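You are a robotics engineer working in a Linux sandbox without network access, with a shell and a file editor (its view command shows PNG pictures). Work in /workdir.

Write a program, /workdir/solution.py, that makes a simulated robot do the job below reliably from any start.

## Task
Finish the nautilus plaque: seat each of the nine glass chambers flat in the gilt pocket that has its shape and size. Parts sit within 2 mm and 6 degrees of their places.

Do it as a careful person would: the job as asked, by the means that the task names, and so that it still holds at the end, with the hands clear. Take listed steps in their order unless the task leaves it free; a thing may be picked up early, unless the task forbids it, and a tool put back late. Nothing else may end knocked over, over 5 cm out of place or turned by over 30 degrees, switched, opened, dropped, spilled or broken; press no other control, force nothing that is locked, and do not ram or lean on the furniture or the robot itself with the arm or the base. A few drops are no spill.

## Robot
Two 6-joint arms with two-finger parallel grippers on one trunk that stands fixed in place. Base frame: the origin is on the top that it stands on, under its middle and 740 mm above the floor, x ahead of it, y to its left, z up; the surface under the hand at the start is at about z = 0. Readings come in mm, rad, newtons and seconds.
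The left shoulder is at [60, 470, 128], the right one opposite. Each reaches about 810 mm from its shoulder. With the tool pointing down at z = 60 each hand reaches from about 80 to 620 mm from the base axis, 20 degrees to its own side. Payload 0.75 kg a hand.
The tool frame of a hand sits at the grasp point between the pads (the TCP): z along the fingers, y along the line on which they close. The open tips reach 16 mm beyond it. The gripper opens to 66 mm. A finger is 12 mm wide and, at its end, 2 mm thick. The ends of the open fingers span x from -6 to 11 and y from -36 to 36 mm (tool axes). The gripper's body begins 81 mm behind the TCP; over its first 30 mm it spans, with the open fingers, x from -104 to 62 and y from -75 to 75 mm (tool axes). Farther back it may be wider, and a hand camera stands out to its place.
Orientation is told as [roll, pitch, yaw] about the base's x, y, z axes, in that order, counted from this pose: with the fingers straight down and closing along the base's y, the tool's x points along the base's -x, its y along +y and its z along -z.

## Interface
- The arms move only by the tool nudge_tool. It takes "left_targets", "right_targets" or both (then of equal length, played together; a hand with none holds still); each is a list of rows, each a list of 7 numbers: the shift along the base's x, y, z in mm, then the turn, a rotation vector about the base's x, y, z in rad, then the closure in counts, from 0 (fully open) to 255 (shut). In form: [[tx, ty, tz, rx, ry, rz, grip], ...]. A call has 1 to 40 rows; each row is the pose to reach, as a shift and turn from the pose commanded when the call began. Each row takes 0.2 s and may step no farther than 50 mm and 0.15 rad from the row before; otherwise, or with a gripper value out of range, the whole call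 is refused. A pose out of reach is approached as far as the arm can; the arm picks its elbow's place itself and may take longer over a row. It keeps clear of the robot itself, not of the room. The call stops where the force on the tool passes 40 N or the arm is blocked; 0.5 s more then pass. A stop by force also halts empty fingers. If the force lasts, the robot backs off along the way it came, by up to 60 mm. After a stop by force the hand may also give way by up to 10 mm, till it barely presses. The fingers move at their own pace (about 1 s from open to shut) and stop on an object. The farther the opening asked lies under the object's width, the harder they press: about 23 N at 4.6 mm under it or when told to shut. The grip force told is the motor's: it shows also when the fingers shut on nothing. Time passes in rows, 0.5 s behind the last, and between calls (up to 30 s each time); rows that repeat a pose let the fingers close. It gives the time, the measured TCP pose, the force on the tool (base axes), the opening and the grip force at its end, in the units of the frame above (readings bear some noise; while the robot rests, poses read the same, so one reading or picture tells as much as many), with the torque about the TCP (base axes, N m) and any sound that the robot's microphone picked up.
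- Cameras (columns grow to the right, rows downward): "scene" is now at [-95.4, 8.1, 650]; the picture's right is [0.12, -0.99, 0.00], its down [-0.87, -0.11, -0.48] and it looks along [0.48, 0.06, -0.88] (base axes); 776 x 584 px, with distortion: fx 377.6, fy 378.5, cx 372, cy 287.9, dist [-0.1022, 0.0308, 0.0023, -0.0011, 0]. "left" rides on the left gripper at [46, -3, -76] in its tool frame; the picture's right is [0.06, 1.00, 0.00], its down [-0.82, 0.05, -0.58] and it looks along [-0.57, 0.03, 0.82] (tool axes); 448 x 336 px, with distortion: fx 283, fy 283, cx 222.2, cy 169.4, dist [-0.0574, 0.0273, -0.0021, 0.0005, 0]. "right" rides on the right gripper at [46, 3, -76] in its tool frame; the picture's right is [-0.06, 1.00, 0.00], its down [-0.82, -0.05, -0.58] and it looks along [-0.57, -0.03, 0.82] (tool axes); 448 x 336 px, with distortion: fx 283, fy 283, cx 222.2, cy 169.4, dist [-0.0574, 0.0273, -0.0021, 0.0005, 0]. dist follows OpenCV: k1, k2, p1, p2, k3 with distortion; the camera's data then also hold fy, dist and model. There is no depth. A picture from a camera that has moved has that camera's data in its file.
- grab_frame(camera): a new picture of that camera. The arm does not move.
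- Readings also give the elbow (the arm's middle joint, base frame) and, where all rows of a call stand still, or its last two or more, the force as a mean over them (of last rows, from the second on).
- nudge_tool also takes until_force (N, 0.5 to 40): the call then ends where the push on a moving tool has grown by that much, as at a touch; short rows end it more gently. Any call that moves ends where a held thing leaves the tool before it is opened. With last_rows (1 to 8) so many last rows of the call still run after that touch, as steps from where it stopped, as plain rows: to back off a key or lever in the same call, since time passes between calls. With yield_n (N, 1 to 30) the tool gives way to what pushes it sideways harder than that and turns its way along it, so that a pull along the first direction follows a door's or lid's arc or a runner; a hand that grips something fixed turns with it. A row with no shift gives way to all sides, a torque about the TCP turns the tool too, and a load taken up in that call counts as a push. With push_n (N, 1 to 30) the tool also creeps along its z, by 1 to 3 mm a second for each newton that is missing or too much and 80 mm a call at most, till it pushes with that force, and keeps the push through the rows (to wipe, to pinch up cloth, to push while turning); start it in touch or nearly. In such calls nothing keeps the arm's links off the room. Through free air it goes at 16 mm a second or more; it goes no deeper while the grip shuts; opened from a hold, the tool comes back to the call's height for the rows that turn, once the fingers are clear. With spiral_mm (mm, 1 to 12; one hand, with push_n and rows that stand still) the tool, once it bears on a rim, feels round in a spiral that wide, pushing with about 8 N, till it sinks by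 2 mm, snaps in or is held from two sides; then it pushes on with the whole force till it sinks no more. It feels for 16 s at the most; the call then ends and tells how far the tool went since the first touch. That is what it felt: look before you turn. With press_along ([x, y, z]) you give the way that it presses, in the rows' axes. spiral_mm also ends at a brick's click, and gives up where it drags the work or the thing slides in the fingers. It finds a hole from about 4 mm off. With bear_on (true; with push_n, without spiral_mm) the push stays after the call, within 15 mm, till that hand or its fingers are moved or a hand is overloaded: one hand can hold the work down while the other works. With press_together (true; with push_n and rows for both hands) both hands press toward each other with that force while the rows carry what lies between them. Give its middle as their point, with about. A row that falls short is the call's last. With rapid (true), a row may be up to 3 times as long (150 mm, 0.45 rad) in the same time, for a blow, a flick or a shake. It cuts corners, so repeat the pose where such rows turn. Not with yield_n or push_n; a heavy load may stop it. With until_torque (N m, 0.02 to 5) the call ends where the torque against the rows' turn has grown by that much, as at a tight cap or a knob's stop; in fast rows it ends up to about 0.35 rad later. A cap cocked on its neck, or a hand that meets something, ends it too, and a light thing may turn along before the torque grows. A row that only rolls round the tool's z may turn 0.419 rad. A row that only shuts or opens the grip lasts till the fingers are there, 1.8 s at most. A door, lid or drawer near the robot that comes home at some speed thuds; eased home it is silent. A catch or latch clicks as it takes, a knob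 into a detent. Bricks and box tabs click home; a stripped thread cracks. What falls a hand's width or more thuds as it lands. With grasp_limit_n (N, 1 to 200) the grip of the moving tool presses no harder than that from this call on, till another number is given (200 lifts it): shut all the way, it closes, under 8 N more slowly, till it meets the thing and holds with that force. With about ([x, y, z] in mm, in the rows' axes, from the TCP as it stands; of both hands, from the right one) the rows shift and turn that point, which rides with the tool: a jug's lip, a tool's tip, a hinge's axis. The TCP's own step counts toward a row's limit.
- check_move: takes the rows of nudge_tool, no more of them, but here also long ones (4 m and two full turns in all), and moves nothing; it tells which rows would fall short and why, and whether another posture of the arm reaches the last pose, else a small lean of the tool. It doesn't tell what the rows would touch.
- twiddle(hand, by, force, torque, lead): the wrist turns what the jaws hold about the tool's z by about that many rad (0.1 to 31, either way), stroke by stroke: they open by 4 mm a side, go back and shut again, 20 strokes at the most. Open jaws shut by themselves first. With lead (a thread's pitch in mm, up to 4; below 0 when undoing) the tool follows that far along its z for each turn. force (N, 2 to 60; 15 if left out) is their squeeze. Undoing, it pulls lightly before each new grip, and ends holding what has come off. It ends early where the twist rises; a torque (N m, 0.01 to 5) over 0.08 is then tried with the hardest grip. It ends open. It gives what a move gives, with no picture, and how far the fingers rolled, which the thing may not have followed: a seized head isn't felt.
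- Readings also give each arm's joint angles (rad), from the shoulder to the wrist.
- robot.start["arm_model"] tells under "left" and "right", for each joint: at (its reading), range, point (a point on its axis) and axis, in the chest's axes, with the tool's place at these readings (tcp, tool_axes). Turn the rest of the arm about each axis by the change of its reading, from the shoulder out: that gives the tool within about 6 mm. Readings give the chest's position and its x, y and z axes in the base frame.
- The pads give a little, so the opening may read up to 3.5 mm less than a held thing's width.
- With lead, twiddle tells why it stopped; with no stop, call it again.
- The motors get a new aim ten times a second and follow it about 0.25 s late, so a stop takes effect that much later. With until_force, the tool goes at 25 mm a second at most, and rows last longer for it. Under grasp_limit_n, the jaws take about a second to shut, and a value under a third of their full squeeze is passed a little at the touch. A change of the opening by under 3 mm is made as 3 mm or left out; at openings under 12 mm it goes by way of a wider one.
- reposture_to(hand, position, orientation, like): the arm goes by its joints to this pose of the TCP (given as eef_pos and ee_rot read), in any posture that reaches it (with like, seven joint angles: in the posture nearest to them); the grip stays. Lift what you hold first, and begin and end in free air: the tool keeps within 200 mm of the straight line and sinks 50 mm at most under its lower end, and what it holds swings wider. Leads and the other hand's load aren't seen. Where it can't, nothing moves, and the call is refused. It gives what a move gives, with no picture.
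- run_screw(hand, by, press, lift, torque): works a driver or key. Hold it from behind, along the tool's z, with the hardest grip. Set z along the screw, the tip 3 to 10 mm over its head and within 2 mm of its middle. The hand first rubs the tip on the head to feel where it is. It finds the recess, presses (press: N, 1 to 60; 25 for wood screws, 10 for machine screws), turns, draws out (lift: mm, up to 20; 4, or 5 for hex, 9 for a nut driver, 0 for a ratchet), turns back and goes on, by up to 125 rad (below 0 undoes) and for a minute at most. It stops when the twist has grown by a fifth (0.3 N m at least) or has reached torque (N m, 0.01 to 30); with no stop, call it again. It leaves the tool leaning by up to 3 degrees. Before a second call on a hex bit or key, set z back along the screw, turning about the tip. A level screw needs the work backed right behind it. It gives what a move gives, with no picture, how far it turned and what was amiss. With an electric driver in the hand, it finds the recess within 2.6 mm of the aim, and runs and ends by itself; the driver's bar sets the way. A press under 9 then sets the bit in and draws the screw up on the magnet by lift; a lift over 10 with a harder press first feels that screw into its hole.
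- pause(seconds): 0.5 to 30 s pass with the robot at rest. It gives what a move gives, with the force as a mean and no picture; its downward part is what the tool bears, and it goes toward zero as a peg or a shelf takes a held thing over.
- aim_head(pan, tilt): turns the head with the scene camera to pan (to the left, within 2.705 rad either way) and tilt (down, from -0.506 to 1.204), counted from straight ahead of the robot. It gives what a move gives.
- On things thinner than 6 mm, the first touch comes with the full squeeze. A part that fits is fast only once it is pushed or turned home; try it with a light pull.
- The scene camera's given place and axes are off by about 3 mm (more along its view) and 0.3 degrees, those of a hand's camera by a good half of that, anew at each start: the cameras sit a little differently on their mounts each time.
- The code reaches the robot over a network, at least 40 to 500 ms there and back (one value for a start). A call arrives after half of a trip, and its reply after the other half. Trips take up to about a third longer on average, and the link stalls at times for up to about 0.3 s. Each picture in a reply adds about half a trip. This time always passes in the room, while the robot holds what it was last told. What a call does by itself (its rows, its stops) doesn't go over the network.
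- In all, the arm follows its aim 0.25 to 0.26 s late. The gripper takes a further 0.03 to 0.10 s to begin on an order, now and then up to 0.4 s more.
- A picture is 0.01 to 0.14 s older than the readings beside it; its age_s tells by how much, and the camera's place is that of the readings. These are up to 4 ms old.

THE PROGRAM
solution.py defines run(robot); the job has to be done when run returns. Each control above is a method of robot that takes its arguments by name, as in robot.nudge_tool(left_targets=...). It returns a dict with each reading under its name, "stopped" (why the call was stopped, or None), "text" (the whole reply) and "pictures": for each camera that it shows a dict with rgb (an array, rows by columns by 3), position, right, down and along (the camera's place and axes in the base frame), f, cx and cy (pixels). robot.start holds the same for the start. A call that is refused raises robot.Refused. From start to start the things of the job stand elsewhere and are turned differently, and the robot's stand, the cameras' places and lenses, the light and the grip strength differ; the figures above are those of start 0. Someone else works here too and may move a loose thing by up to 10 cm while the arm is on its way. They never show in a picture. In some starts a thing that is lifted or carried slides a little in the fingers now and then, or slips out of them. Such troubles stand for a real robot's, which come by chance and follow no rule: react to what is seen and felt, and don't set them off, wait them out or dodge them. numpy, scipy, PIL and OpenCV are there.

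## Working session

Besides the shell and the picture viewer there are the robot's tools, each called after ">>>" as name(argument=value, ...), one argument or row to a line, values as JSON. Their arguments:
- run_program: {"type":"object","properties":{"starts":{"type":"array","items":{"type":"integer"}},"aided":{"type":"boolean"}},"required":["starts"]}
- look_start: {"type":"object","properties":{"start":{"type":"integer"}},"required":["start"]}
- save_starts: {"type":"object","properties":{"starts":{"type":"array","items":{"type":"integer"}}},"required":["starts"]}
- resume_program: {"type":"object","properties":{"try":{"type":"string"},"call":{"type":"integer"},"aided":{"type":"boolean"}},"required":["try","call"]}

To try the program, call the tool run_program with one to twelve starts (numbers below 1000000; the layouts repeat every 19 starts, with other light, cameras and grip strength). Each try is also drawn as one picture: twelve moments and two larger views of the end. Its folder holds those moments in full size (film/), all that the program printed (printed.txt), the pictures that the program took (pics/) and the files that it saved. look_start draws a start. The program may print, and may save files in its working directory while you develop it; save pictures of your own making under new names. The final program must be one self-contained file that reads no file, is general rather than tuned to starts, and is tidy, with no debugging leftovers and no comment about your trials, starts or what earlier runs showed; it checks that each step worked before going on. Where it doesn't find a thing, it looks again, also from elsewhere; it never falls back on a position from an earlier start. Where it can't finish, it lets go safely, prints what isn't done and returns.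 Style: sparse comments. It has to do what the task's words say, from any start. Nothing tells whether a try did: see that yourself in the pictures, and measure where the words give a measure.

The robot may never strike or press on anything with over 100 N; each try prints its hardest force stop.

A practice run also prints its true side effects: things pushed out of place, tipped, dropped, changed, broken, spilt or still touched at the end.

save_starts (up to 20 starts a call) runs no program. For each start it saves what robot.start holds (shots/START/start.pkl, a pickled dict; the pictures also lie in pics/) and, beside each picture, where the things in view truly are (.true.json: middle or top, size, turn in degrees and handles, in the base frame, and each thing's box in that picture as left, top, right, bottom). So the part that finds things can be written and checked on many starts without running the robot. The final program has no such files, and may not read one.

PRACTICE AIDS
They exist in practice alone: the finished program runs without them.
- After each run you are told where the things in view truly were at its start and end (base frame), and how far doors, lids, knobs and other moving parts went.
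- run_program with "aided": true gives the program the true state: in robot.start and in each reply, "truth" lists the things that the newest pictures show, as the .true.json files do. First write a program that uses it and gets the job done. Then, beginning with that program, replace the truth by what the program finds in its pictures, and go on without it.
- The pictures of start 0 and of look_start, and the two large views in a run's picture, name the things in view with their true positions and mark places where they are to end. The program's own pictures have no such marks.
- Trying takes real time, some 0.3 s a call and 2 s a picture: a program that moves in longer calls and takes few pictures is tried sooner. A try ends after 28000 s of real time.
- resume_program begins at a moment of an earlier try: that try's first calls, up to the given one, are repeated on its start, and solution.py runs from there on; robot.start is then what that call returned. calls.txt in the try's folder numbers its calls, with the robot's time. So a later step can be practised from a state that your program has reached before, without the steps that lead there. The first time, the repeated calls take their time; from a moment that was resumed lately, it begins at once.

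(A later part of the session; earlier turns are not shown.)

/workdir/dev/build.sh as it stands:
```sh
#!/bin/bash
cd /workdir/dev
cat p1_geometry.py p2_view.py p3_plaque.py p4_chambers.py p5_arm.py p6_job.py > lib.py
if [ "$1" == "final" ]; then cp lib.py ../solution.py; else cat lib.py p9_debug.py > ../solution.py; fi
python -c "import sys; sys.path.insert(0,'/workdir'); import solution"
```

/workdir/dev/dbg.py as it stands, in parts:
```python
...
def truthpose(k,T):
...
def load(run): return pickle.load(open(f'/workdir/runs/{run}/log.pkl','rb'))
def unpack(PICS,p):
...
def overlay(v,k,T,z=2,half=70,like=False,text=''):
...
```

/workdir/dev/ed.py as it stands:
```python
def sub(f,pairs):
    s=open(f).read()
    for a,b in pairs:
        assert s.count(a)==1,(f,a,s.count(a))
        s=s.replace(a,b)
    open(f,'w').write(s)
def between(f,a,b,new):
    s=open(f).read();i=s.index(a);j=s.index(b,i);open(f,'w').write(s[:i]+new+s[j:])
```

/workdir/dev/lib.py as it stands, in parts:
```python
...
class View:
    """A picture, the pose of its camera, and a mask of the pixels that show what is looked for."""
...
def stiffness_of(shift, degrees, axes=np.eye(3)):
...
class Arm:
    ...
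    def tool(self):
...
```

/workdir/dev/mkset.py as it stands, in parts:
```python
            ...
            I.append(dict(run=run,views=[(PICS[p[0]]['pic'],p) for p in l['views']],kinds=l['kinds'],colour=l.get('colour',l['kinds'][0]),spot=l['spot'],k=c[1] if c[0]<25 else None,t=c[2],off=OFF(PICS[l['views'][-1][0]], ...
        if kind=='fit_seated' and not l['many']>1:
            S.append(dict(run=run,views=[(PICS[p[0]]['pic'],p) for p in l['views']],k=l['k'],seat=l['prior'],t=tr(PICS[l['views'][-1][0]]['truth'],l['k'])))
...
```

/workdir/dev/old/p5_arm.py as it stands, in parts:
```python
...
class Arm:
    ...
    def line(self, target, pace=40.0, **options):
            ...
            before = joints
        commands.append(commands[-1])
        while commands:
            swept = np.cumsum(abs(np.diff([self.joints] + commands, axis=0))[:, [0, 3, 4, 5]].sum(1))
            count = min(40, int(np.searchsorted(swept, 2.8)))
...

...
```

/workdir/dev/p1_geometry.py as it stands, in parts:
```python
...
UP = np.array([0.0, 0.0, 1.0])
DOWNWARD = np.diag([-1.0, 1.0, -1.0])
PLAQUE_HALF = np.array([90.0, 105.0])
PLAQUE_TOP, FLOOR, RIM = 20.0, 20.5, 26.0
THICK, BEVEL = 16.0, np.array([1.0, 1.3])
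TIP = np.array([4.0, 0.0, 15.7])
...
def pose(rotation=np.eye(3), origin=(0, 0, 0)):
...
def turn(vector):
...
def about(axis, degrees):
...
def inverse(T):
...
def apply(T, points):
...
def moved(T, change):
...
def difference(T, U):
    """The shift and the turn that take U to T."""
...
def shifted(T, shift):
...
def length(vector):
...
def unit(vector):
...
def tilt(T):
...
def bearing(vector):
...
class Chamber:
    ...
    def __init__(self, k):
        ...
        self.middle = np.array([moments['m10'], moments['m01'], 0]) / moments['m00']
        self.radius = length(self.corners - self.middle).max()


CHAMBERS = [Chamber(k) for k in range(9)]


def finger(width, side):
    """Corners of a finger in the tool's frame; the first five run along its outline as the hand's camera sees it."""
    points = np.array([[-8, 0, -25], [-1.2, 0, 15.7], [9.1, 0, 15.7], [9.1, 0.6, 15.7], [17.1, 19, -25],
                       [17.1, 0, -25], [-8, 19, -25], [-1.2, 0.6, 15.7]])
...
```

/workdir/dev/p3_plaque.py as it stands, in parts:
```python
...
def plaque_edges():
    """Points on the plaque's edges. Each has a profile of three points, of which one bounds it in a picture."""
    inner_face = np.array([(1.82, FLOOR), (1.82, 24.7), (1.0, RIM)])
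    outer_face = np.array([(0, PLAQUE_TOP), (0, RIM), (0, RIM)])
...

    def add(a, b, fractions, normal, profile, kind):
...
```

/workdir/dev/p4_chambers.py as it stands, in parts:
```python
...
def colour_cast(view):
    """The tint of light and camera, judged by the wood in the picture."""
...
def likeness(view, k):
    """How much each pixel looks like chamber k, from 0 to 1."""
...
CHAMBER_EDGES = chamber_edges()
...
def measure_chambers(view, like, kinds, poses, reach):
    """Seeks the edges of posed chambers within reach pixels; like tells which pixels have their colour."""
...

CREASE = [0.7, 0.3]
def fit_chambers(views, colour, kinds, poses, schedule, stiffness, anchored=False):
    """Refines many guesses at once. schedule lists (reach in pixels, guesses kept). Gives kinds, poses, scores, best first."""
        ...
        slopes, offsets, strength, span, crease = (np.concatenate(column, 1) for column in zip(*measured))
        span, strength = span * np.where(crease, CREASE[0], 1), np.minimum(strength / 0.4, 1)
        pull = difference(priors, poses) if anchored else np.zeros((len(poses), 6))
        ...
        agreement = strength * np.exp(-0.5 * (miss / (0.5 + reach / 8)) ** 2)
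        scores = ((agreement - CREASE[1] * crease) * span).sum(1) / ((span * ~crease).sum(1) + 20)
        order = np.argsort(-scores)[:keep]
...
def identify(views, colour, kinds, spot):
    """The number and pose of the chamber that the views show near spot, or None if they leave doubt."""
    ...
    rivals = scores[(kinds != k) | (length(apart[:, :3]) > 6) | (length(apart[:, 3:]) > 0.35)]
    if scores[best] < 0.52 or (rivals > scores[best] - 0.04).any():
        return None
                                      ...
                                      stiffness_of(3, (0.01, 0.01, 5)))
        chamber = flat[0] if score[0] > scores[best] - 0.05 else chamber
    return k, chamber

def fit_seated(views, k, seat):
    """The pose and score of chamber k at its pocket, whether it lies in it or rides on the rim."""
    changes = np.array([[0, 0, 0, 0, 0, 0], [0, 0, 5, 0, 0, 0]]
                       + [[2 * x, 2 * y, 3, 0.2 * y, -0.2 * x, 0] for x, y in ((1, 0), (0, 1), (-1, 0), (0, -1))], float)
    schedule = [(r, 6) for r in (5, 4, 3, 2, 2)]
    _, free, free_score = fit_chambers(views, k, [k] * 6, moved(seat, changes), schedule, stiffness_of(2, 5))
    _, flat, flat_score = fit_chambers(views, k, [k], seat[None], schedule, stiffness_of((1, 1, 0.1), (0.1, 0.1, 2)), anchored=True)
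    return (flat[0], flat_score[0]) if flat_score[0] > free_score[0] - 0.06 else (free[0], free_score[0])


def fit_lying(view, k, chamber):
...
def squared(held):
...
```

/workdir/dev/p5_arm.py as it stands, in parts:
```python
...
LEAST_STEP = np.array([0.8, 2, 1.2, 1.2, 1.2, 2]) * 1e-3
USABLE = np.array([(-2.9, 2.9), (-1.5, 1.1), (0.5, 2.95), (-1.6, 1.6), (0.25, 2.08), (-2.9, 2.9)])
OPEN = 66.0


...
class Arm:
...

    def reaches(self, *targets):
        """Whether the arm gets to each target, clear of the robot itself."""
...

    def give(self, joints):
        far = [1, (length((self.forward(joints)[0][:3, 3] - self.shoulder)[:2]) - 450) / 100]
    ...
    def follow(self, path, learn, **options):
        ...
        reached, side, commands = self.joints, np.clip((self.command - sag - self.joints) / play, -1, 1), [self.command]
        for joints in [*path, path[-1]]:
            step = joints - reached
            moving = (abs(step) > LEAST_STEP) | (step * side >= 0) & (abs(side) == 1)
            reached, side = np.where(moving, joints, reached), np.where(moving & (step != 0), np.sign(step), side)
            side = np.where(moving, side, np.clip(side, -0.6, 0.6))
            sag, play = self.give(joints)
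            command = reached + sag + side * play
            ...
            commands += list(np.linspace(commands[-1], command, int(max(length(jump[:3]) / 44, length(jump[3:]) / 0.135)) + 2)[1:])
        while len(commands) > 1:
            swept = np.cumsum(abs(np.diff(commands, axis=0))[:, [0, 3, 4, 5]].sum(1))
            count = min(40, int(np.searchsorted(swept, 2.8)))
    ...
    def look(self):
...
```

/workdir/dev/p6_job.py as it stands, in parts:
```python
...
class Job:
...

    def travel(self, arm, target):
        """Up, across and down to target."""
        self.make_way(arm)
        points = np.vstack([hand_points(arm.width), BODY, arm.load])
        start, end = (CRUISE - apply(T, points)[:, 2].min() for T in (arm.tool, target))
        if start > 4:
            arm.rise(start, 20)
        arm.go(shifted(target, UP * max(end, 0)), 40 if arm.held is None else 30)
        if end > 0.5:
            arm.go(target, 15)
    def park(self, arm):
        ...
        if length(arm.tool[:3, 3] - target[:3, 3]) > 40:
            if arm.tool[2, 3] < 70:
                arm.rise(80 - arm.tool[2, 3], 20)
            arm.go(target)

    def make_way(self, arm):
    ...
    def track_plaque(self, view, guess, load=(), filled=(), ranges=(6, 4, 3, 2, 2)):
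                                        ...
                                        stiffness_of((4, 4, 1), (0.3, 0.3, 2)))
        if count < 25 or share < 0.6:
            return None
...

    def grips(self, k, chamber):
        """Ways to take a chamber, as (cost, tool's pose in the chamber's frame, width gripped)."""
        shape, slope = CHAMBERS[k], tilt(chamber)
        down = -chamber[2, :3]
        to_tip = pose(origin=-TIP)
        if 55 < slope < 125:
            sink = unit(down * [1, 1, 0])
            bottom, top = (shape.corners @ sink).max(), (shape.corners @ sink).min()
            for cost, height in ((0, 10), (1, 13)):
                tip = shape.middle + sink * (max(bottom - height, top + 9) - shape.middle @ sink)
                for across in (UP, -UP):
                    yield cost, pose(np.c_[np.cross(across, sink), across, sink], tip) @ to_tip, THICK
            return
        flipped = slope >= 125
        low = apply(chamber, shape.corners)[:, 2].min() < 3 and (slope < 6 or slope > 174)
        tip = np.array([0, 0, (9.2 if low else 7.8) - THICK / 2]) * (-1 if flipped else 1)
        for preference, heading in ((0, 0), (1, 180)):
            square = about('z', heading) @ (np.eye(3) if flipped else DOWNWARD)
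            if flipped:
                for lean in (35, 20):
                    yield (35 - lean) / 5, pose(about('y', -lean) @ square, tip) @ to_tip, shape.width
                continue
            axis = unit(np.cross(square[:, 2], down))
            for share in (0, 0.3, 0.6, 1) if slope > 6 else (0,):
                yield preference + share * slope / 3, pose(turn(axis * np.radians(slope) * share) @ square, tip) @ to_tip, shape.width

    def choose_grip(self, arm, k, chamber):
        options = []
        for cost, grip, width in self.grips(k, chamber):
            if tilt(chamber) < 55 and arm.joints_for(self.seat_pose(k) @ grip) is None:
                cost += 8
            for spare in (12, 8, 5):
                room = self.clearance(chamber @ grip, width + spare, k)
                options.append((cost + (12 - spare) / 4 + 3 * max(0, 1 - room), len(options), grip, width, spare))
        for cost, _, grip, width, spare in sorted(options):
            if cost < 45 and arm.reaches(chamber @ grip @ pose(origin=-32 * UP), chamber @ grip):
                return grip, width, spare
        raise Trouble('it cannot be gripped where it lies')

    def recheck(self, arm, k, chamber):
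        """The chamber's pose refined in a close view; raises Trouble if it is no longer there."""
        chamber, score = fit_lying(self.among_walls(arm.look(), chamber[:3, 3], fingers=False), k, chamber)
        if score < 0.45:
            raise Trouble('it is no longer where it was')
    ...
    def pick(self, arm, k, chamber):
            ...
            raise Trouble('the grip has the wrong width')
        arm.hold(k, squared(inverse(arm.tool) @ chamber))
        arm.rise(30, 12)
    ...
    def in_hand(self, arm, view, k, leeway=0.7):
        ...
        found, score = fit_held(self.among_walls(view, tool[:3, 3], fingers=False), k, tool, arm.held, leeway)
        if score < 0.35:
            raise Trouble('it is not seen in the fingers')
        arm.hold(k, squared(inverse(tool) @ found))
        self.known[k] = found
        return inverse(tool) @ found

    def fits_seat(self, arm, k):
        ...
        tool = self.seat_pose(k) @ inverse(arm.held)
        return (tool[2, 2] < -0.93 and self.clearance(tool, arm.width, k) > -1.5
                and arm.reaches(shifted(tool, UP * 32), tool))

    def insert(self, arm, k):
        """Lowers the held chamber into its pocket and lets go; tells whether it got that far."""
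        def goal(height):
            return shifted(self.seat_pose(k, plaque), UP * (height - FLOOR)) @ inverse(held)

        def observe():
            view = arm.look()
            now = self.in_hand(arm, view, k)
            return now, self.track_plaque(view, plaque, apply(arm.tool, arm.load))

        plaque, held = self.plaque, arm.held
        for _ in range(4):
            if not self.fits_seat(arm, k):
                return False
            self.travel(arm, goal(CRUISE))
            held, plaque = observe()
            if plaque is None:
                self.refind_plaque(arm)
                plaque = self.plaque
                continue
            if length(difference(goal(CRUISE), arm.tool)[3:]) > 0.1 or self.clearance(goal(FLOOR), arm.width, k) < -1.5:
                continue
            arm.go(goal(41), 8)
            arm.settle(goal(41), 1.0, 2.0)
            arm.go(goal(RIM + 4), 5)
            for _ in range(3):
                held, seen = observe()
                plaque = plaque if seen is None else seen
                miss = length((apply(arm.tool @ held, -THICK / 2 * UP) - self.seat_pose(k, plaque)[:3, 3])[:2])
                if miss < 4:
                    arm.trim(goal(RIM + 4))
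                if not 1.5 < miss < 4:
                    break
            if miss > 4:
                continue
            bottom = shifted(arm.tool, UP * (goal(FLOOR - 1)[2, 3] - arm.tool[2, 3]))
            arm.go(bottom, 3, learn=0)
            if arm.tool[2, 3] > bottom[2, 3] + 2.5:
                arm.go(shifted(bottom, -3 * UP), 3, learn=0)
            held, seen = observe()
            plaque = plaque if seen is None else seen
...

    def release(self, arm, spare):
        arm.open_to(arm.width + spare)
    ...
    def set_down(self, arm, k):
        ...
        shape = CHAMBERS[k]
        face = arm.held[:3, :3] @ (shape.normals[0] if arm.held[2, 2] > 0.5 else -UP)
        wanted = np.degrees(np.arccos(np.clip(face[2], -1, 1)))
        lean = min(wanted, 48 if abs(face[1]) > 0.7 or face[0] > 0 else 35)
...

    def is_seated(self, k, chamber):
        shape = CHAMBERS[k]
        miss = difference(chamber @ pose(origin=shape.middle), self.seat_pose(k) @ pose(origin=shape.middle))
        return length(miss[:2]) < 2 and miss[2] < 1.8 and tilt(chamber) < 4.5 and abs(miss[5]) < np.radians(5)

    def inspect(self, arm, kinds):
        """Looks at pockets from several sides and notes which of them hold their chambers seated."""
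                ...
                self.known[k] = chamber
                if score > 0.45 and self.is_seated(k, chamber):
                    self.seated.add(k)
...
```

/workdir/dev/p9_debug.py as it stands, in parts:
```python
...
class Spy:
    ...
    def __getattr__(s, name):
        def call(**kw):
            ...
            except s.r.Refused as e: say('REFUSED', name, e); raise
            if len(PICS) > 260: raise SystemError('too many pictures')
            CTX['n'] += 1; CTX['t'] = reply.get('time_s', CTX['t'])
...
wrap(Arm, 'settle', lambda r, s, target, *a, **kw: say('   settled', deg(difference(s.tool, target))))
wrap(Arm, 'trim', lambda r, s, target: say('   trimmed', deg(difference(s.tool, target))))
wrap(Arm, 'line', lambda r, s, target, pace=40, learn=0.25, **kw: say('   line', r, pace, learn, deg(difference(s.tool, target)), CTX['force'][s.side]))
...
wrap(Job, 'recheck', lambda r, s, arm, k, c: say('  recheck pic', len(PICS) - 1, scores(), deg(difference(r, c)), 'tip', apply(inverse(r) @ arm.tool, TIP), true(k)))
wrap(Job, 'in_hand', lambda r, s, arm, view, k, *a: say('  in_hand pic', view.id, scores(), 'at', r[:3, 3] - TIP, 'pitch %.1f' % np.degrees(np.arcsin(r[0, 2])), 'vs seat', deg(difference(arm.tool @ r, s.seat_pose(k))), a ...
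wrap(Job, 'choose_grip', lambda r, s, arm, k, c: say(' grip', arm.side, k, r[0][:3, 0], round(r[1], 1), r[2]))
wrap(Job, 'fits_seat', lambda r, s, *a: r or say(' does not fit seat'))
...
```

View /workdir/dev/m1.png

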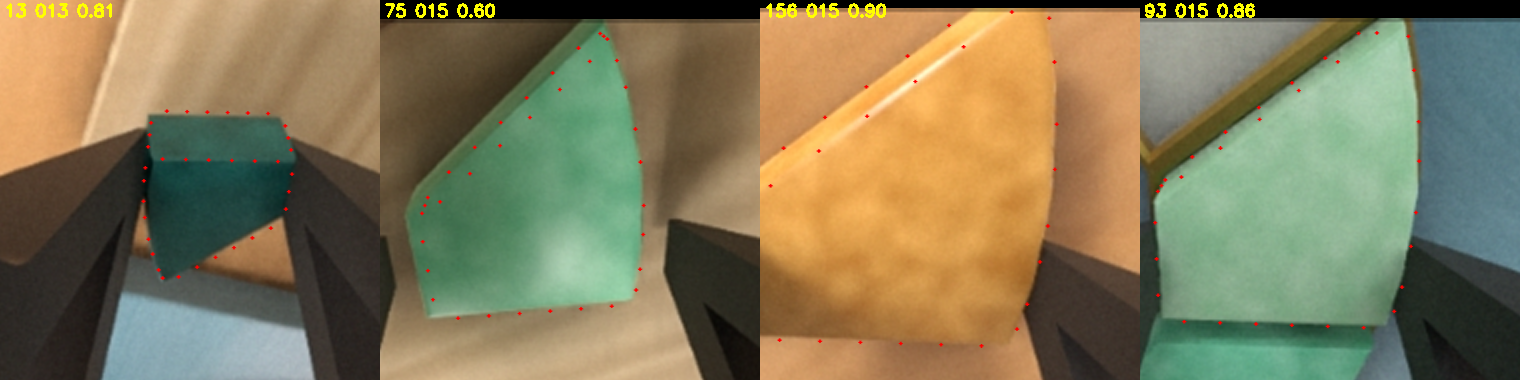

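```bash
cd /workdir/dev; cat > a.py <<'EOF'
from t_hand import *
h=[h for h in pickle.load(open('sets/015_start19.pkl','rb'))[0] if h['id']==75][0]
k=h['k'];v=View(h['pic'],h['cam']);v.id=75;T=flat_truth(h);ims=[overlay(v,k,T,3,90),overlay(v,k,T,3,90,like=True)]
sch=(10,7,5,4,3,2,2)
for n in range(1,8):
    _,P,s=fit_chambers([v],k,[k],T[None],[(r,1) for r in sch[:n]],stiffness_of((3,3,1),(.3,.3,3)),anchored=True);print(n,deg(difference(P[0],T)),s)
    if n==1: ims.append(overlay(v,k,P[0],3,90))
_,P,s=fit_chambers([v],k,[k],T[None],[(r,1) for r in (4,3,2,2)],stiffness_of((3,3,1),(.3,.3,3)),anchored=True);print(deg(difference(P[0],T)),s)
sl,off,st,sp,cr=measure_chambers(v,likeness(v,k),[k],T[None],10)
for i in np.where(sp[0]>0)[0]: print(CHAMBER_EDGES[3][i],CHAMBER_EDGES[4][i],int(cr[0,i]),'%.1f %.2f'%(off[0,i],st[0,i]),end=' | ')
print(colour_cast(v))
montage(ims,3,'m1.png')
EOF
python a.py
```

```text
1 [-1.18  0.29 -2.07 -0.04  0.01 -1.63] [0.62]
2 [-1.03  0.29 -2.14 -0.08  0.12 -1.75] [0.46]
3 [-1.18  0.29 -2.44 -0.11  0.16 -1.84] [0.45]
4 [-1.41  0.27 -2.82 -0.12  0.17 -1.76] [0.44]
5 [-1.62  0.23 -3.15 -0.13  0.16 -1.6 ] [0.42]
6 [-1.96  0.03 -4.05 -0.12  0.17 -1.13] [0.48]
7 [-2.3  -0.16 -4.91 -0.04  0.14 -0.67] [0.57]
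[ 0.76 -0.33 -0.47  0.01 -0.01  0.56] [0.85]
0 8 0 -2.3 0.79 | 0 8 0 -2.3 0.75 | 0 8 0 -2.6 0.73 | 0 8 0 -3.0 0.74 | 0 8 0 -3.0 0.77 | 0 8 0 -3.0 0.76 | 1 8 0 -0.5 0.73 | 1 8 0 -0.4 0.69 | 2 8 0 -0.5 0.75 | 2 8 0 -0.2 0.78 | 3 8 0 0.1 0.76 | 3 8 0 -0.2 0.78 | 4 8 0 -0.1 0.77 | 4 8 0 -0.0 0.76 | 5 7 0 -5.8 0.46 | 5 8 1 -5.8 0.46 | 5 7 0 -5.9 0.52 | 5 8 1 -5.9 0.52 | 5 7 0 2.8 0.43 | 5 8 1 2.8 0.43 | 5 7 0 -5.9 0.43 | 5 8 1 -5.9 0.43 | 5 7 0 -5.9 0.38 | 5 8 1 -5.9 0.38 | 5 7 0 -4.6 0.29 | 5 8 1 -4.6 0.29 | 6 8 0 -0.2 0.78 | 6 8 0 -0.7 0.74 | 6 8 0 -1.3 0.70 | 5 6 0 -4.0 0.41 | 5 6 0 1.5 0.16 | 5 6 0 1.0 0.40 | [-0.01 -0.01]
```

View /workdir/dev/m1.png

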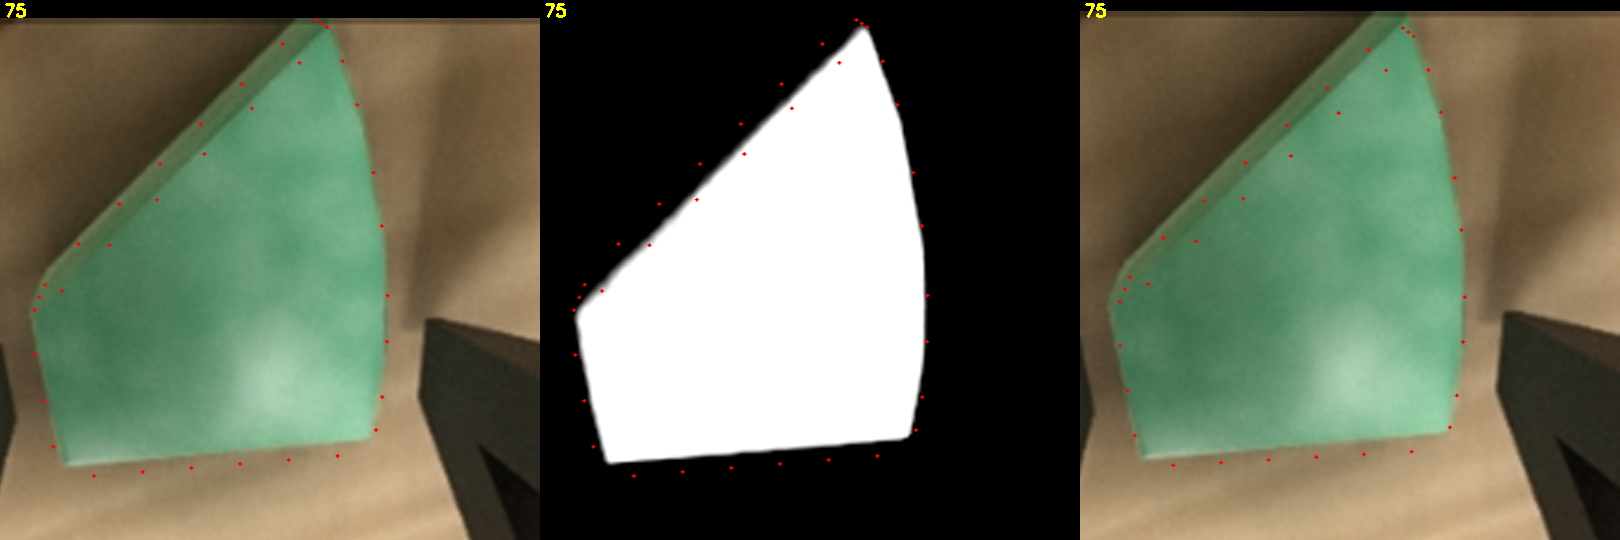

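```bash
cd /workdir/dev; python - <<'EOF'
from ed import *
between('p4_chambers.py','def fit_lying','def squared','''def offsets_on(*axes):
    """All changes of pose that combine the given values of their six parts."""
    return np.stack(np.meshgrid(*axes, *[0.0] * (6 - len(axes))), -1).reshape(-1, 6)


def fit_lying(view, k, chamber):
    """The pose and score of a chamber in a close view, given a guess that is good to a few mm."""
    leeway = 0.3 if tilt(chamber) < 4 else 1.5
    guesses = moved(chamber, offsets_on(*[np.linspace(-3, 3, 5)] * 2))
    _, poses, scores = fit_chambers([view], k, [k] * len(guesses), guesses, [(5, 25), (4, 12), (3, 6), (2, 6), (2, 6)],
                                    stiffness_of((3, 3, 1), (leeway, leeway, 3)), anchored=True)
    return poses[0], scores[0]


def fit_held(view, k, tool, held, leeway):
    """The pose and score of a held chamber, which may have slid or turned between the pads."""
    fits = []
    for pitches, spread in (([0], leeway), ([-0.3, -0.15, 0.15, 0.3], 8)):
        guesses = tool @ moved(held, offsets_on(np.linspace(-8, 8, 9), 0, [-3, 0, 3], 0, pitches))
        fits.append(fit_chambers([view], k, [k] * len(guesses), guesses, [(6, 40), (5, 20), (4, 10), (3, 6), (2, 6), (2, 6)],
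                                 stiffness_of((2, 0.5, 1.5), (0.3, spread, 1.5), tool[:3, :3]), anchored=True))
    _, poses, scores = fits[int(fits[1][2][0] > fits[0][2][0] + 0.15)]
    return poses[0], scores[0]


''')
EOF
./build.sh; time python t_hand.py; grep -h in_hand ../runs/015*/trace.txt | awk '{print $NF}' | sort -n | uniq -c | tr '\n' ' '; grep -h "in_hand" ../runs/015_start19/trace.txt | sed -n '/pic 1[2-6][0-9]/p' | cut -c1-170 | head -24
```

```text
013_start19 13 in_hand 0 [ 0.23  0.75  0.21 -6.2   0.18 -2.21] 0.81
013_start19 62 in_hand 1 [-0.26 -0.2  -0.22 -3.84  0.73 -0.22] 0.75
in_hand 124 mean [ 0.36  0.08  0.3  -0.09  0.07  0.04  0.83] sd [0.45 0.41 0.6  0.74 0.35 0.44 0.08] minscore 0.56
recheck 97 mean [ 0.21 -0.03  0.38 -0.01 -0.02  0.02  0.9 ] sd [0.51 0.4  0.57 0.04 0.06 0.38 0.09] minscore 0.63
     81 0      32 1       1 3       2 10       1 11       1 12       3 13       3 15       1 16       2 17       1 23 [532 892s]   in_hand pic 127 [0.84, 0.84] at [ 0.02  0.06 -0.29] pitch 0.1 vs seat [   5.41 -350.03   16.29   -0.13   -0.26  -90.98] 43.8 T [198, -337, 45] 179.0 0
[537 899s]   in_hand pic 128 [0.39, 0.74] at [ 0.05  0.11 -0.33] pitch -0.0 vs seat [-0.67  0.5  30.84 -0.12  0.06 -0.1 ] 43.8 T [198, 4, 59] -90.0 0
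[540 903s]   in_hand pic 129 [0.61, 0.72] at [ 0.09  0.11 -0.48] pitch 0.2 vs seat [ 0.47 -0.87  8.19 -0.35 -0.01  0.15] 43.8 T [199, 2, 37] -90.0 1
[545 909s]   in_hand pic 130 [0.86, 0.86] at [ 0.07  0.13 -0.49] pitch 0.3 vs seat [-0.44 -0.58 -0.25  0.13  0.53 -0.03] 43.8 T [198, 3, 28] -90.0 1
[574 955s]   in_hand pic 137 [0.83, 0.83] at [ 0.17  0.12 -0.2 ] pitch -0.2 vs seat [ 142.15  365.75   16.88   -0.51    0.1  -137.75] 47.7 T [330, 344, 46] 132.0 0
[607 996s]   in_hand pic 144 [0.79, 0.8] at [1.65 0.15 2.14] pitch -0.5 vs seat [ 221.7   172.03    8.91   -0.42    0.52 -149.56] 47.7 T [412, 152, 38] 120.0 1
[638 1036s]   in_hand pic 150 [0.74, 0.74] at [0.38 0.19 2.04] pitch 0.1 vs seat [-107.43  139.91    8.85    0.36   -0.28  167.96] 47.7 T [92, 121, 38] 78.0 0
[669 1077s]   in_hand pic 156 [0.77, 0.79] at [-0.88  0.19 -0.77] pitch -0.1 vs seat [ 221.58  172.07    7.85   -0.24    0.42 -150.02] 47.7 T [413, 152, 37] 120.0 0
[702 1120s]   in_hand pic 163 [0.81, 0.82] at [0.03 0.27 0.62] pitch 0.1 vs seat [-108.02  138.47    8.67   -0.1    -0.33  167.67] 47.7 T [92, 120, 37] 78.0 0
[734 1162s]   in_hand pic 169 [0.78, 0.8] at [1.05 0.12 1.02] pitch 0.0 vs seat [ 223.69  170.07    8.61   -0.14   -0.19 -149.6 ] 47.7 T [414, 150, 38] 120.0 0
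real	0m13.629s
user	0m13.288s
sys	0m0.524s
```

```bash
cd /workdir/dev; cat > t_id.py <<'EOF'
from dbg import *
import glob,lib
I=[h for f in sorted(glob.glob(sys.argv[1] if len(sys.argv)>1 else 'sets/*.pkl')) for h in pickle.load(open(f,'rb'))[1]]
F=lib.fit_chambers;R=[]
def spy(*a,**k): r=F(*a,**k);R.append(r);return r
lib.fit_chambers=spy
ims=[];done=set();E=[]
for h in I:
    t=h['t'];key=(h['run'],h['k'],t and tuple(t['centre']))
    if len(h['views'])!=2 or key in done: continue
    done.add(key);vs=[unpack({p[0]:dict(pic=pic)},p) for pic,p in h['views']];R.clear();t0=time.time()
    if h['run'][:3]=='013' and t and t['centre'][2]>26:
        for v in vs: v.lowest=RIM-1
    r=lib.identify(vs,h['colour'],h['kinds'],h['spot']);ks,Ps,sc=R[0];T=r[1] if r else Ps[0];c,yaw=truthpose(ks[0],T)
    d=difference(Ps,Ps[0]);o=(ks!=ks[0])|(length(d[:,:3])>6)|(length(d[:,3:])>.35);rival=sc[o][0] if o.any() else 0
    if h['k'] not in h['kinds']: print('   absent',h['run'],[v.id for v in vs],h['k'],h['kinds'],'FALSE POS' if r else 'none','%.2f %.2f'%(sc[0],rival));continue
    e=np.r_[c-t['centre']-h['off'],(yaw-t['yaw']+180)%360-180,tilt(T)-t['tilt'],sc[0],sc[0]-rival];E.append(e)
    if not r or ks[0]!=h['k'] or abs(e[:3]).max()>2 or abs(e[4])>3 or e[5]<.7 or e[6]<.12:
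        print(h['run'],[v.id for v in vs],h['k'],ks[0],'OK  ' if r else 'None',e,'z',t['centre'][2],'tilt',t['tilt']);ims+=[overlay(v,ks[0],T,3,45) for v in vs]
E=np.array(E);print(len(E),'median',np.median(E,0),'sd',E.std(0))
if ims: montage(ims[:30],6,'m1.png')
EOF
cat > t_seat.py <<'EOF'
from dbg import *
import glob,lib
S=[h for f in sorted(glob.glob(sys.argv[1] if len(sys.argv)>1 else 'sets/01[5-9]*.pkl')) for h in pickle.load(open(f,'rb'))[2]]
F=lib.fit_chambers;R=[]
def spy(*a,**k): r=F(*a,**k);R.append(r);return r
lib.fit_chambers=spy
ims=[];E=[]
for h in S:
    t=h['t'];k=h['k'];vs=[unpack({p[0]:dict(pic=pic)},p) for pic,p in h['views']];R.clear()
    T,s=lib.fit_seated(vs,k,h['seat']);M=pose(origin=CHAMBERS[k].middle);e=np.r_[deg(difference(T@M,h['seat']@M)),s,R[-1][2][0]]
    good=t and t['centre'][2]<29.6 and t['centre'][2]>27 and t['tilt']<=3
    if good: E.append(e)
    if not good or length(e[:2])>1.4 or abs(e[2])>1.5 or tilt(T)>3 or s<.6: print(h['run'],[v.id for v in vs],k,e,t and (t['centre'],t['tilt']));ims+=[overlay(v,k,T,3,45) for v in vs[:2]]
E=np.array(E);print(len(E),'median',np.median(E,0),'sd',E.std(0),'min',E.min(0))
if ims: montage(ims[:30],6,'m1.png')
EOF
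python t_id.py; python t_seat.py
```

```text
013_start19 [66, 67] 1 1 OK   [ 0.51 -0.33 -2.24  0.73  0.    0.83  0.33] z 24.0 tilt 0
   absent 013_start19 [81, 82] 4 [0, 1, 2] FALSE POS 0.54 0.42
   absent 013_start19 [102, 103] None [0, 1, 2] none 0.30 0.30
   absent 013_start19 [143, 144] 2 [3, 4] none 0.10 0.10
   absent 013_start19 [191, 192] None [3, 4] none 0.11 0.11
   absent 013_start19 [196, 197] 0 [3, 4] FALSE POS 1.00 0.52
   absent 013_start19 [284, 285] None [5, 6] none 0.33 0.30
   absent 013_start19 [289, 290] 7 [5, 6] none 0.13 0.11
   absent 013_start19 [369, 370] None [5, 6] none 0.01 -0.00
015_start21 [107, 108] 8 8 OK   [ 0.01 -0.24 -2.55  0.16  0.    0.85  0.38] z 16.0 tilt 0
61 median [ 0.31 -0.12 -0.78 -0.08  0.    0.89  0.37] sd [0.41 0.37 0.62 1.11 0.52 0.08 0.07]
015_start19 [17, 18] 0 [ 0.21  0.23 -0.77  1.38  2.8  -0.54  0.96  0.76] ([267.0, -42.0, 28.0], 0)
015_start19 [55, 56] 3 [-0.17 -0.54 -1.1   0.83 -3.21 -0.51  0.92  0.69] ([306.0, 19.0, 28.0], 0)
015_start19 [184, 185] 0 [ 0.63  0.3  -1.61 -1.68 -2.83 -1.17  0.86  0.68] ([267.0, -42.0, 28.0], 0)
015_start21 [220, 221] 0 [ 0.67  0.04 -1.58  0.79 -2.74 -0.99  0.88  0.68] ([268.0, -42.0, 28.0], 0)
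38 median [ 0.1   0.15 -0.97 -0.05 -0.55 -0.12  0.99  0.8 ] sd [0.36 0.35 0.37 1.23 1.41 0.48 0.09 0.11] min [-0.64 -0.64 -1.61 -1.9  -3.21 -1.17  0.75  0.57]
```

```bash
cd /workdir/dev; python - <<'EOF'
from ed import *
sub('p1_geometry.py',[('PLAQUE_TOP, FLOOR, RIM = 20.0, 20.5, 26.0','FLOOR, RIM = 20.0, 26.0')])
for f in ('p3_plaque.py','p6_job.py'):
    s=open(f).read().replace('(1.82, FLOOR)','(1.82, FLOOR + 0.5)').replace('PLAQUE_TOP','FLOOR');open(f,'w').write(s)
sub('p4_chambers.py',[('scores[best] < 0.52 or (rivals > scores[best] - 0.04)','scores[best] < 0.6 or (rivals > scores[best] - 0.06)'),
('CREASE = [0.7, 0.3]\n',''),('CREASE[0]','0.7'),('CREASE[1]','0.3'),('score[0] > scores[best] - 0.05','score[0] > scores[best] - 0.08')])
s=open('p4_chambers.py').read();s=s[:s.index('def squared')]+'''def squared(held, grip):
    """A chamber's pose in the tool's frame once the jaws have centred it and squared it to the planned grip."""
    twist = np.cross(held[:3, :3] @ grip[:3, 1], [0, 1, 0])
    held = pose(turn(unit(twist) * np.arcsin(min(length(twist), 1))) @ held[:3, :3], held[:3, 3])
    return shifted(held, [0, -(held @ grip)[1, 3], 0])


''';open('p4_chambers.py','w').write(s)
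between('p4_chambers.py','def fit_seated','def offsets_on','''def fit_seated(views, k, seat):
    """The pose and score of chamber k at its pocket, whether it lies in it or rides on the rim."""
    changes = np.array([[0, 0, 0, 0, 0, 0], [0, 0, 6, 0, 0, 0]]
                       + [[way * x, way * y, 3, y * lean, -x * lean, 0] for x, y in ((1, 0), (0, 1), (-1, 0), (0, -1))
                          for way, lean in ((2, 0.12), (3, 0.25))], float)
    _, poses, scores = fit_chambers(views, k, [k] * 10, moved(seat, changes), [(r, 10) for r in (6, 4, 3, 2, 2)], stiffness_of(2, 5))
    return poses[0], scores[0]


''')
sub('p5_arm.py',[('''        for joints in [*path, path[-1]]:
            step = joints - reached
            moving = (abs(step) > LEAST_STEP) | (step * side >= 0) & (abs(side) == 1)
            reached, side = np.where(moving, joints, reached), np.where(moving & (step != 0), np.sign(step), side)
            side = np.where(moving, side, np.clip(side, -0.6, 0.6))
''','''        for joints in path:
            step = joints - reached
            moving = (abs(step) > LEAST_STEP) | (step * side > 0) & (abs(side) == 1)
            reached, side = np.where(moving, joints, reached), np.where(moving, np.sign(step), np.clip(side, -0.5, 0.5))
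'''),
('''        while len(commands) > 1:
''','''        commands.append(commands[-1])
        while len(commands) > 1:
'''),
("OPEN = 66.0\n","TURNING_ROOM = 205.0  # nearer to its shoulder the hand cannot turn freely\nOPEN = 66.0\n")])
between('p5_arm.py','    def reaches(self','    def give(self','''    def off_base(self, T):
        way = (T[:3, 3] - self.shoulder) * [1, 1, 0]
        return shifted(T, unit(way) * max(0, TURNING_ROOM - length(way)))

    def reaches(self, *targets):
        """Whether the arm gets to each target in turn, clear of the robot itself."""
        start = self.joints_for(self.off_base(self.tool), 0.3)
        goals = [self.joints_for(target) for target in (self.off_base(targets[0]), *targets)]
        if any(goal is None for goal in goals):
            return False
        start = self.joints if start is None else start
        path = [*np.linspace(start, goals[0], int(abs(goals[0] - start).max() / 0.6) + 2), *goals[1:]]
        reply = self.robot.check_move(**{self.side + '_targets': self.rows(path)})
        return not any('fall short' in key for key in reply)

''')
J='p6_job.py'
sub(J,[('''        arm.go(shifted(target, UP * max(end, 0)), 40 if arm.held is None else 30)
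''','''        over = shifted(target, UP * max(end, 0))
        detours = [arm.off_base(T) for T in (arm.tool, over) if length((arm.off_base(T) - T)[:3, 3]) > 12]
        for stop in detours + [over]:
            arm.go(stop, 40 if arm.held is None else 30)
'''),
('''            if arm.tool[2, 3] < 70:
                arm.rise(80 - arm.tool[2, 3], 20)
            arm.go(target)
''','''            self.cross(arm, target)
'''),
('''    def travel(self, arm, target):
        """Up, across and down to target."""
        self.make_way(arm)
''','''    def travel(self, arm, target):
        self.make_way(arm)
        self.cross(arm, target)

    def cross(self, arm, target):
        """Up, across and down to target."""
'''),
("if count < 25 or share < 0.6:","if count < 15 or share < 0.6 + 2 / count:"),
("arm.hold(k, squared(inverse(arm.tool) @ chamber))","arm.hold(k, squared(inverse(arm.tool) @ chamber, grip))"),
('''        arm.hold(k, squared(inverse(tool) @ found))
        self.known[k] = found
        return inverse(tool) @ found
''','''        arm.hold(k, inverse(tool) @ found)
        self.known[k] = found
'''),
("self.clearance(tool, arm.width, k) > -1.5\n","self.clearance(tool, arm.width + 6, k) > -1.5\n"),
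("if score < 0.35:","if score < 0.4:"),("if score < 0.45:","if score < 0.5:"),("if score > 0.45 and","if score > 0.55 and"),
])
between(J,'    def insert(self','    def release','''    def insert(self, arm, k):
        """Lowers the held chamber into its pocket and lets go; tells whether it got that far."""
        def goal(height):
            return shifted(self.seat_pose(k, plaque), UP * (height - FLOOR)) @ inverse(arm.held)

        def observe():
            view = arm.look()
            self.in_hand(arm, view, k)
            seen = self.track_plaque(view, plaque, apply(arm.tool, arm.load))
            return plaque if seen is None else seen

        plaque = self.plaque
        for _ in range(4):
            if not self.fits_seat(arm, k):
                return False
            self.travel(arm, goal(CRUISE))
            before, plaque = plaque, observe()
            if plaque is before:
                self.refind_plaque(arm)
                plaque = self.plaque
                continue
            if length(difference(goal(CRUISE), arm.tool)[3:]) > 0.1 or self.clearance(goal(FLOOR), arm.width + 6, k) < -1.5:
                continue
            arm.go(goal(41), 8)
            arm.settle(goal(41), 1.0, 2.0)
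            arm.go(goal(RIM + 4), 5)
            for _ in range(3):
                plaque = observe()
                miss = length((apply(arm.tool @ arm.held, -THICK / 2 * UP) - self.seat_pose(k, plaque)[:3, 3])[:2])
                if miss < 4:
                    arm.trim(goal(RIM + 4))
                if not 1.5 < miss < 4:
                    break
            if miss > 4:
                continue
            bottom = shifted(arm.tool, UP * (goal(FLOOR - 0.7)[2, 3] - arm.tool[2, 3]))
            arm.go(bottom, 3, learn=0)
            if arm.tool[2, 3] > bottom[2, 3] + 2.5:
                arm.go(shifted(bottom, -3 * UP), 3, learn=0)
            plaque = observe()
            heights = apply(inverse(plaque) @ arm.tool, arm.load[:7])[:, 2]
            if heights.mean() < FLOOR + 2.8 and heights.max() < RIM - 1.5:
                self.release(arm, 9)
                return True
        return False

''')
between(J,'    def is_seated','    def inspect','''    def is_seated(self, k, chamber):
        top = CHAMBERS[k].corners[7:]
        miss = apply(chamber, top) - apply(self.seat_pose(k), top)
        return length(miss.mean(0)[:2]) < 2 and length(miss[:, :2]).max() < 3 and abs(miss[:, 2]).max() < 3 and miss[:, 2].max() < 2.4

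''')
between(J,'    def grips(self','    def recheck','''    def grips(self, k, chamber):
        """Ways to take a chamber, as (cost, tool's pose in the chamber's frame, width gripped)."""
        shape, slope = CHAMBERS[k], tilt(chamber)
        down = -chamber[2, :3]
        if 55 < slope < 125:
            sink = unit(down * [1, 1, 0])
            bottom, top = (shape.corners @ sink).max(), (shape.corners @ sink).min()
            tip = shape.middle + sink * (max(bottom - 10, top + 9) - shape.middle @ sink)
            jaws = [(0, np.c_[np.cross(across, sink), across, sink], tip, THICK) for across in (UP, -UP)]
            pitches = {0: 0, 15: 3, -15: 3, 30: 6, -30: 6}
        else:
            flipped = slope >= 125
            on_table = apply(chamber, shape.corners)[:, 2].min() < 3 and min(slope, 180 - slope) < 6
            height = ((9.0 if on_table else 7.8) - THICK / 2) * (-UP if flipped else UP)
            pitches = {-35: 0, -20: 3, 35: 4, 0: 12} if flipped else {0: 0, 12: 3, -12: 3, 30: 12, -30: 12}
            jaws = []
            for cost, heading, middle, width in ((0, 0, 0, shape.width), (12, *shape.sideways)):
                for half_turn in (0, 180):
                    square = about('z', heading + half_turn) @ (np.eye(3) if flipped else DOWNWARD)
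                    towards = unit(np.cross(square[:, 2], down)) * np.radians(min(slope, 180 - slope))
                    jaws += [(cost + share * slope / 3 + half_turn / 400, turn(towards * share) @ square, middle + height, width)
                             for share in ((0, 0.3, 0.6, 1) if 6 < slope < 90 else (0,))]
        for cost, axes, tip, width in jaws:
            for pitch, extra in pitches.items():
                yield cost + extra, pose(axes @ about('y', pitch), tip) @ pose(origin=-TIP), width

    def choose_grip(self, arm, k, chamber):
        options = []
        for cost, grip, width in self.grips(k, chamber):
            if tilt(chamber) < 55 and arm.joints_for(self.seat_pose(k) @ grip) is None:
                cost += 8
            extra, spare = min(((12 - spare) / 4 + 3 * max(0, 1 - self.clearance(chamber @ grip, width + spare, k)), spare)
                               for spare in (12, 8, 5))
            options.append((cost + extra, len(options), grip, width, spare))
        for cost, _, grip, width, spare in sorted(options):
            tool = chamber @ grip
            if cost < 55 and arm.reaches(tool @ pose(origin=-32 * UP), tool, shifted(tool, 20 * UP)):
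                return grip, width, spare
        raise Trouble('it cannot be gripped where it lies')

''')
sub('p1_geometry.py',[('''        self.radius = length(self.corners - self.middle).max()
''','''        self.radius = length(self.corners - self.middle).max()
        # The grip by the two slanting sides: its heading, its middle and its width.
        across = unit(self.normals[5] - self.normals[0])
        along = np.cross(UP, across) * np.sign(across[0] * -1) * -1
        ends = self.corners[[0, 1, 6, 5]] @ along
        station = (ends[[0, 2]].max() + ends[[1, 3]].min()) / 2
        sides = (self.depths[[0, 5]] - (station + 5) * self.normals[[0, 5]] @ along) / (self.normals[[0, 5]] @ across)
        self.sideways = bearing(across) - 90, station * along + sides.mean() * across, np.ptp(sides)
''')])
sub('p9_debug.py',[("wrap(Arm, 'trim', lambda r, s, target: say('   trimmed', deg(difference(s.tool, target))))",
"""_trim = Arm.trim
def trim(s, target):
    q, e = s.joints, deg(difference(s.tool, target)); _trim(s, target); say('   trimmed', e, '->', deg(difference(s.tool, target)), ((s.joints - q) * 1e3).round())
Arm.trim = trim"""),
("lambda r, s, arm, view, k, *a: say('  in_hand pic', view.id, scores(), 'at', r[:3, 3] - TIP,","lambda r, s, arm, view, k, *a: (r := arm.held) is None or say('  in_hand pic', view.id, scores(), 'at', r[:3, 3] - TIP,"),
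("r[0][:3, 0], round(r[1], 1), r[2]","r[0][:3, 0], r[0][:3, 2], round(r[1], 1), r[2]")])
sub('mkset.py',[("if kind=='fit_seated' and not l['many']>1:","if kind=='fit_seated' and l['many'] in (1,10):")])
EOF
./build.sh; python - <<'EOF'
import sys;sys.path.insert(0,'/workdir/dev')
from dbg import *
for c in CHAMBERS[::4]: print(c.outline.round(1).tolist(),c.width,c.normals[[0,5]],c.sideways,c.middle)
EOF
python t_seat.py
```

```text
[[5.9, -11.9], [5.6, 11.2], [-0.3, 11.9], [-8.5, 11.6], [-16.6, 10.0], [-21.5, 8.2], [-5.9, -11.9]] 23.88121204509739 [[ 1.    0.01  0.  ]
 [-0.79 -0.61  0.  ]] (np.float64(-250.7026670529049), array([-3.01, -1.37,  0.  ]), np.float64(21.867894799218753)) [-4.66  1.11  0.  ]
[[8.7, -17.1], [8.3, 16.0], [-0.6, 17.1], [-11.9, 16.7], [-23.1, 14.5], [-31.0, 11.5], [-8.7, -17.1]] 34.26462302668355 [[ 1.    0.01  0.  ]
 [-0.79 -0.61  0.  ]] (np.float64(-250.7026670529053), array([-4.28, -1.98,  0.  ]), np.float64(30.34929077246207)) [-6.63  1.51  0.  ]
[[12.5, -24.2], [11.9, 22.5], [-1.1, 24.2], [-16.5, 23.6], [-31.8, 20.5], [-43.8, 16.1], [-12.5, -24.2]] 48.35977292700683 [[ 1.    0.01  0.  ]
 [-0.79 -0.61  0.  ]] (np.float64(-250.70266705290553), array([-6.01, -2.81,  0.  ]), np.float64(41.86251584068539)) [-9.3   2.07  0.  ]
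015_start19 [17, 18] 0 [ 0.23  0.23 -0.79  1.43  2.69 -0.53  0.96  0.96] ([267.0, -42.0, 28.0], 0)
015_start19 [55, 56] 3 [-0.18 -0.55 -1.1   1.09 -3.09 -0.7   0.92  0.92] ([306.0, 19.0, 28.0], 0)
015_start19 [184, 185] 0 [ 0.64  0.31 -1.6  -1.58 -2.88 -1.24  0.85  0.85] ([267.0, -42.0, 28.0], 0)
015_start21 [84, 85] 5 [-0.05  0.09 -0.36  1.39  2.73 -0.34  0.77  0.77] ([249.0, 51.0, 28.0], 0)
015_start21 [220, 221] 0 [ 0.69  0.02 -1.59  0.58 -2.77 -1.12  0.89  0.89] ([268.0, -42.0, 28.0], 0)
015_start21 [242, 243] 0 [ 0.95 -0.24 -1.33  0.83 -2.97 -1.12  0.87  0.87] ([268.0, -42.0, 28.0], 0)
38 median [ 0.07  0.1  -0.94 -0.25 -0.53 -0.12  0.99  0.99] sd [0.36 0.35 0.33 1.22 1.5  0.48 0.09 0.09] min [-0.59 -0.64 -1.6  -1.92 -3.09 -1.24  0.77  0.77]
```

```bash
cd /workdir/dev; python - <<'EOF'
from ed import *
sub('p1_geometry.py',[("np.cross(UP, across) * np.sign(across[0] * -1) * -1","np.cross(across, UP)")])
between('p6_job.py','    def grips(self','    def choose_grip','''    def grips(self, k, chamber):
        """Ways to take a chamber, as (cost, tool's pose in the chamber's frame, width gripped)."""
        shape, slope = CHAMBERS[k], tilt(chamber)
        down, standing, flipped = -chamber[2, :3], 55 < slope < 125, slope >= 125
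        if standing:
            sink = unit(down * [1, 1, 0])
            bottom, top = (shape.corners @ sink).max(), (shape.corners @ sink).min()
            tip = shape.middle + sink * (max(bottom - 10, top + 9) - shape.middle @ sink)
            jaws = [(0, np.c_[np.cross(across, sink), across, sink], tip, THICK) for across in (UP, -UP)]
        else:
            slope = min(slope, 180 - slope)
            on_table = apply(chamber, shape.corners)[:, 2].min() < 3 and slope < 6
            height = ((9.0 if on_table else 7.8) - THICK / 2) * (-UP if flipped else UP)
            jaws = []
            for cost, heading, middle, width in ((0, 0, 0, shape.width), (12, *shape.sideways)):
                for half_turn in (0, 180):
                    square = about('z', heading + half_turn) @ (np.eye(3) if flipped else DOWNWARD)
                    upright_turn = unit(np.cross(square[:, 2], down)) * np.radians(slope)
                    jaws += [(cost + share * slope / 3 - half_turn / 400, turn(upright_turn * share) @ square, middle + height, width)
                             for share in ((0, 0.3, 0.6, 1) if slope > 6 else (0,))]
        for cost, axes, tip, width in jaws:
            for pitch, extra in ((0, 0), (12, 3), (-12, 3), (32, 12), (-32, 12)):
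                pitched = axes @ about('y', pitch)
                if flipped:
                    extra = 20 * (0.6 - shape.normals[0] @ pitched[:, 2])
                yield cost + extra, pose(pitched, tip) @ pose(origin=-TIP), width

''')
sub('p6_job.py',[("        face = arm.held[:3, :3] @ (shape.normals[0] if arm.held[2, 2] > 0.5 else -UP)\n",
"        faces = shape.normals[[0, 5, 6, 2] if arm.held[2, 2] > 0.5 else [7]] @ arm.held[:3, :3].T\n        face = faces[faces[:, 2].argmax()]\n")])
sub('p9_debug.py',[("len(PICS) > 260","len(PICS) > 200")])
EOF
./build.sh
```

```text
(no output)
```

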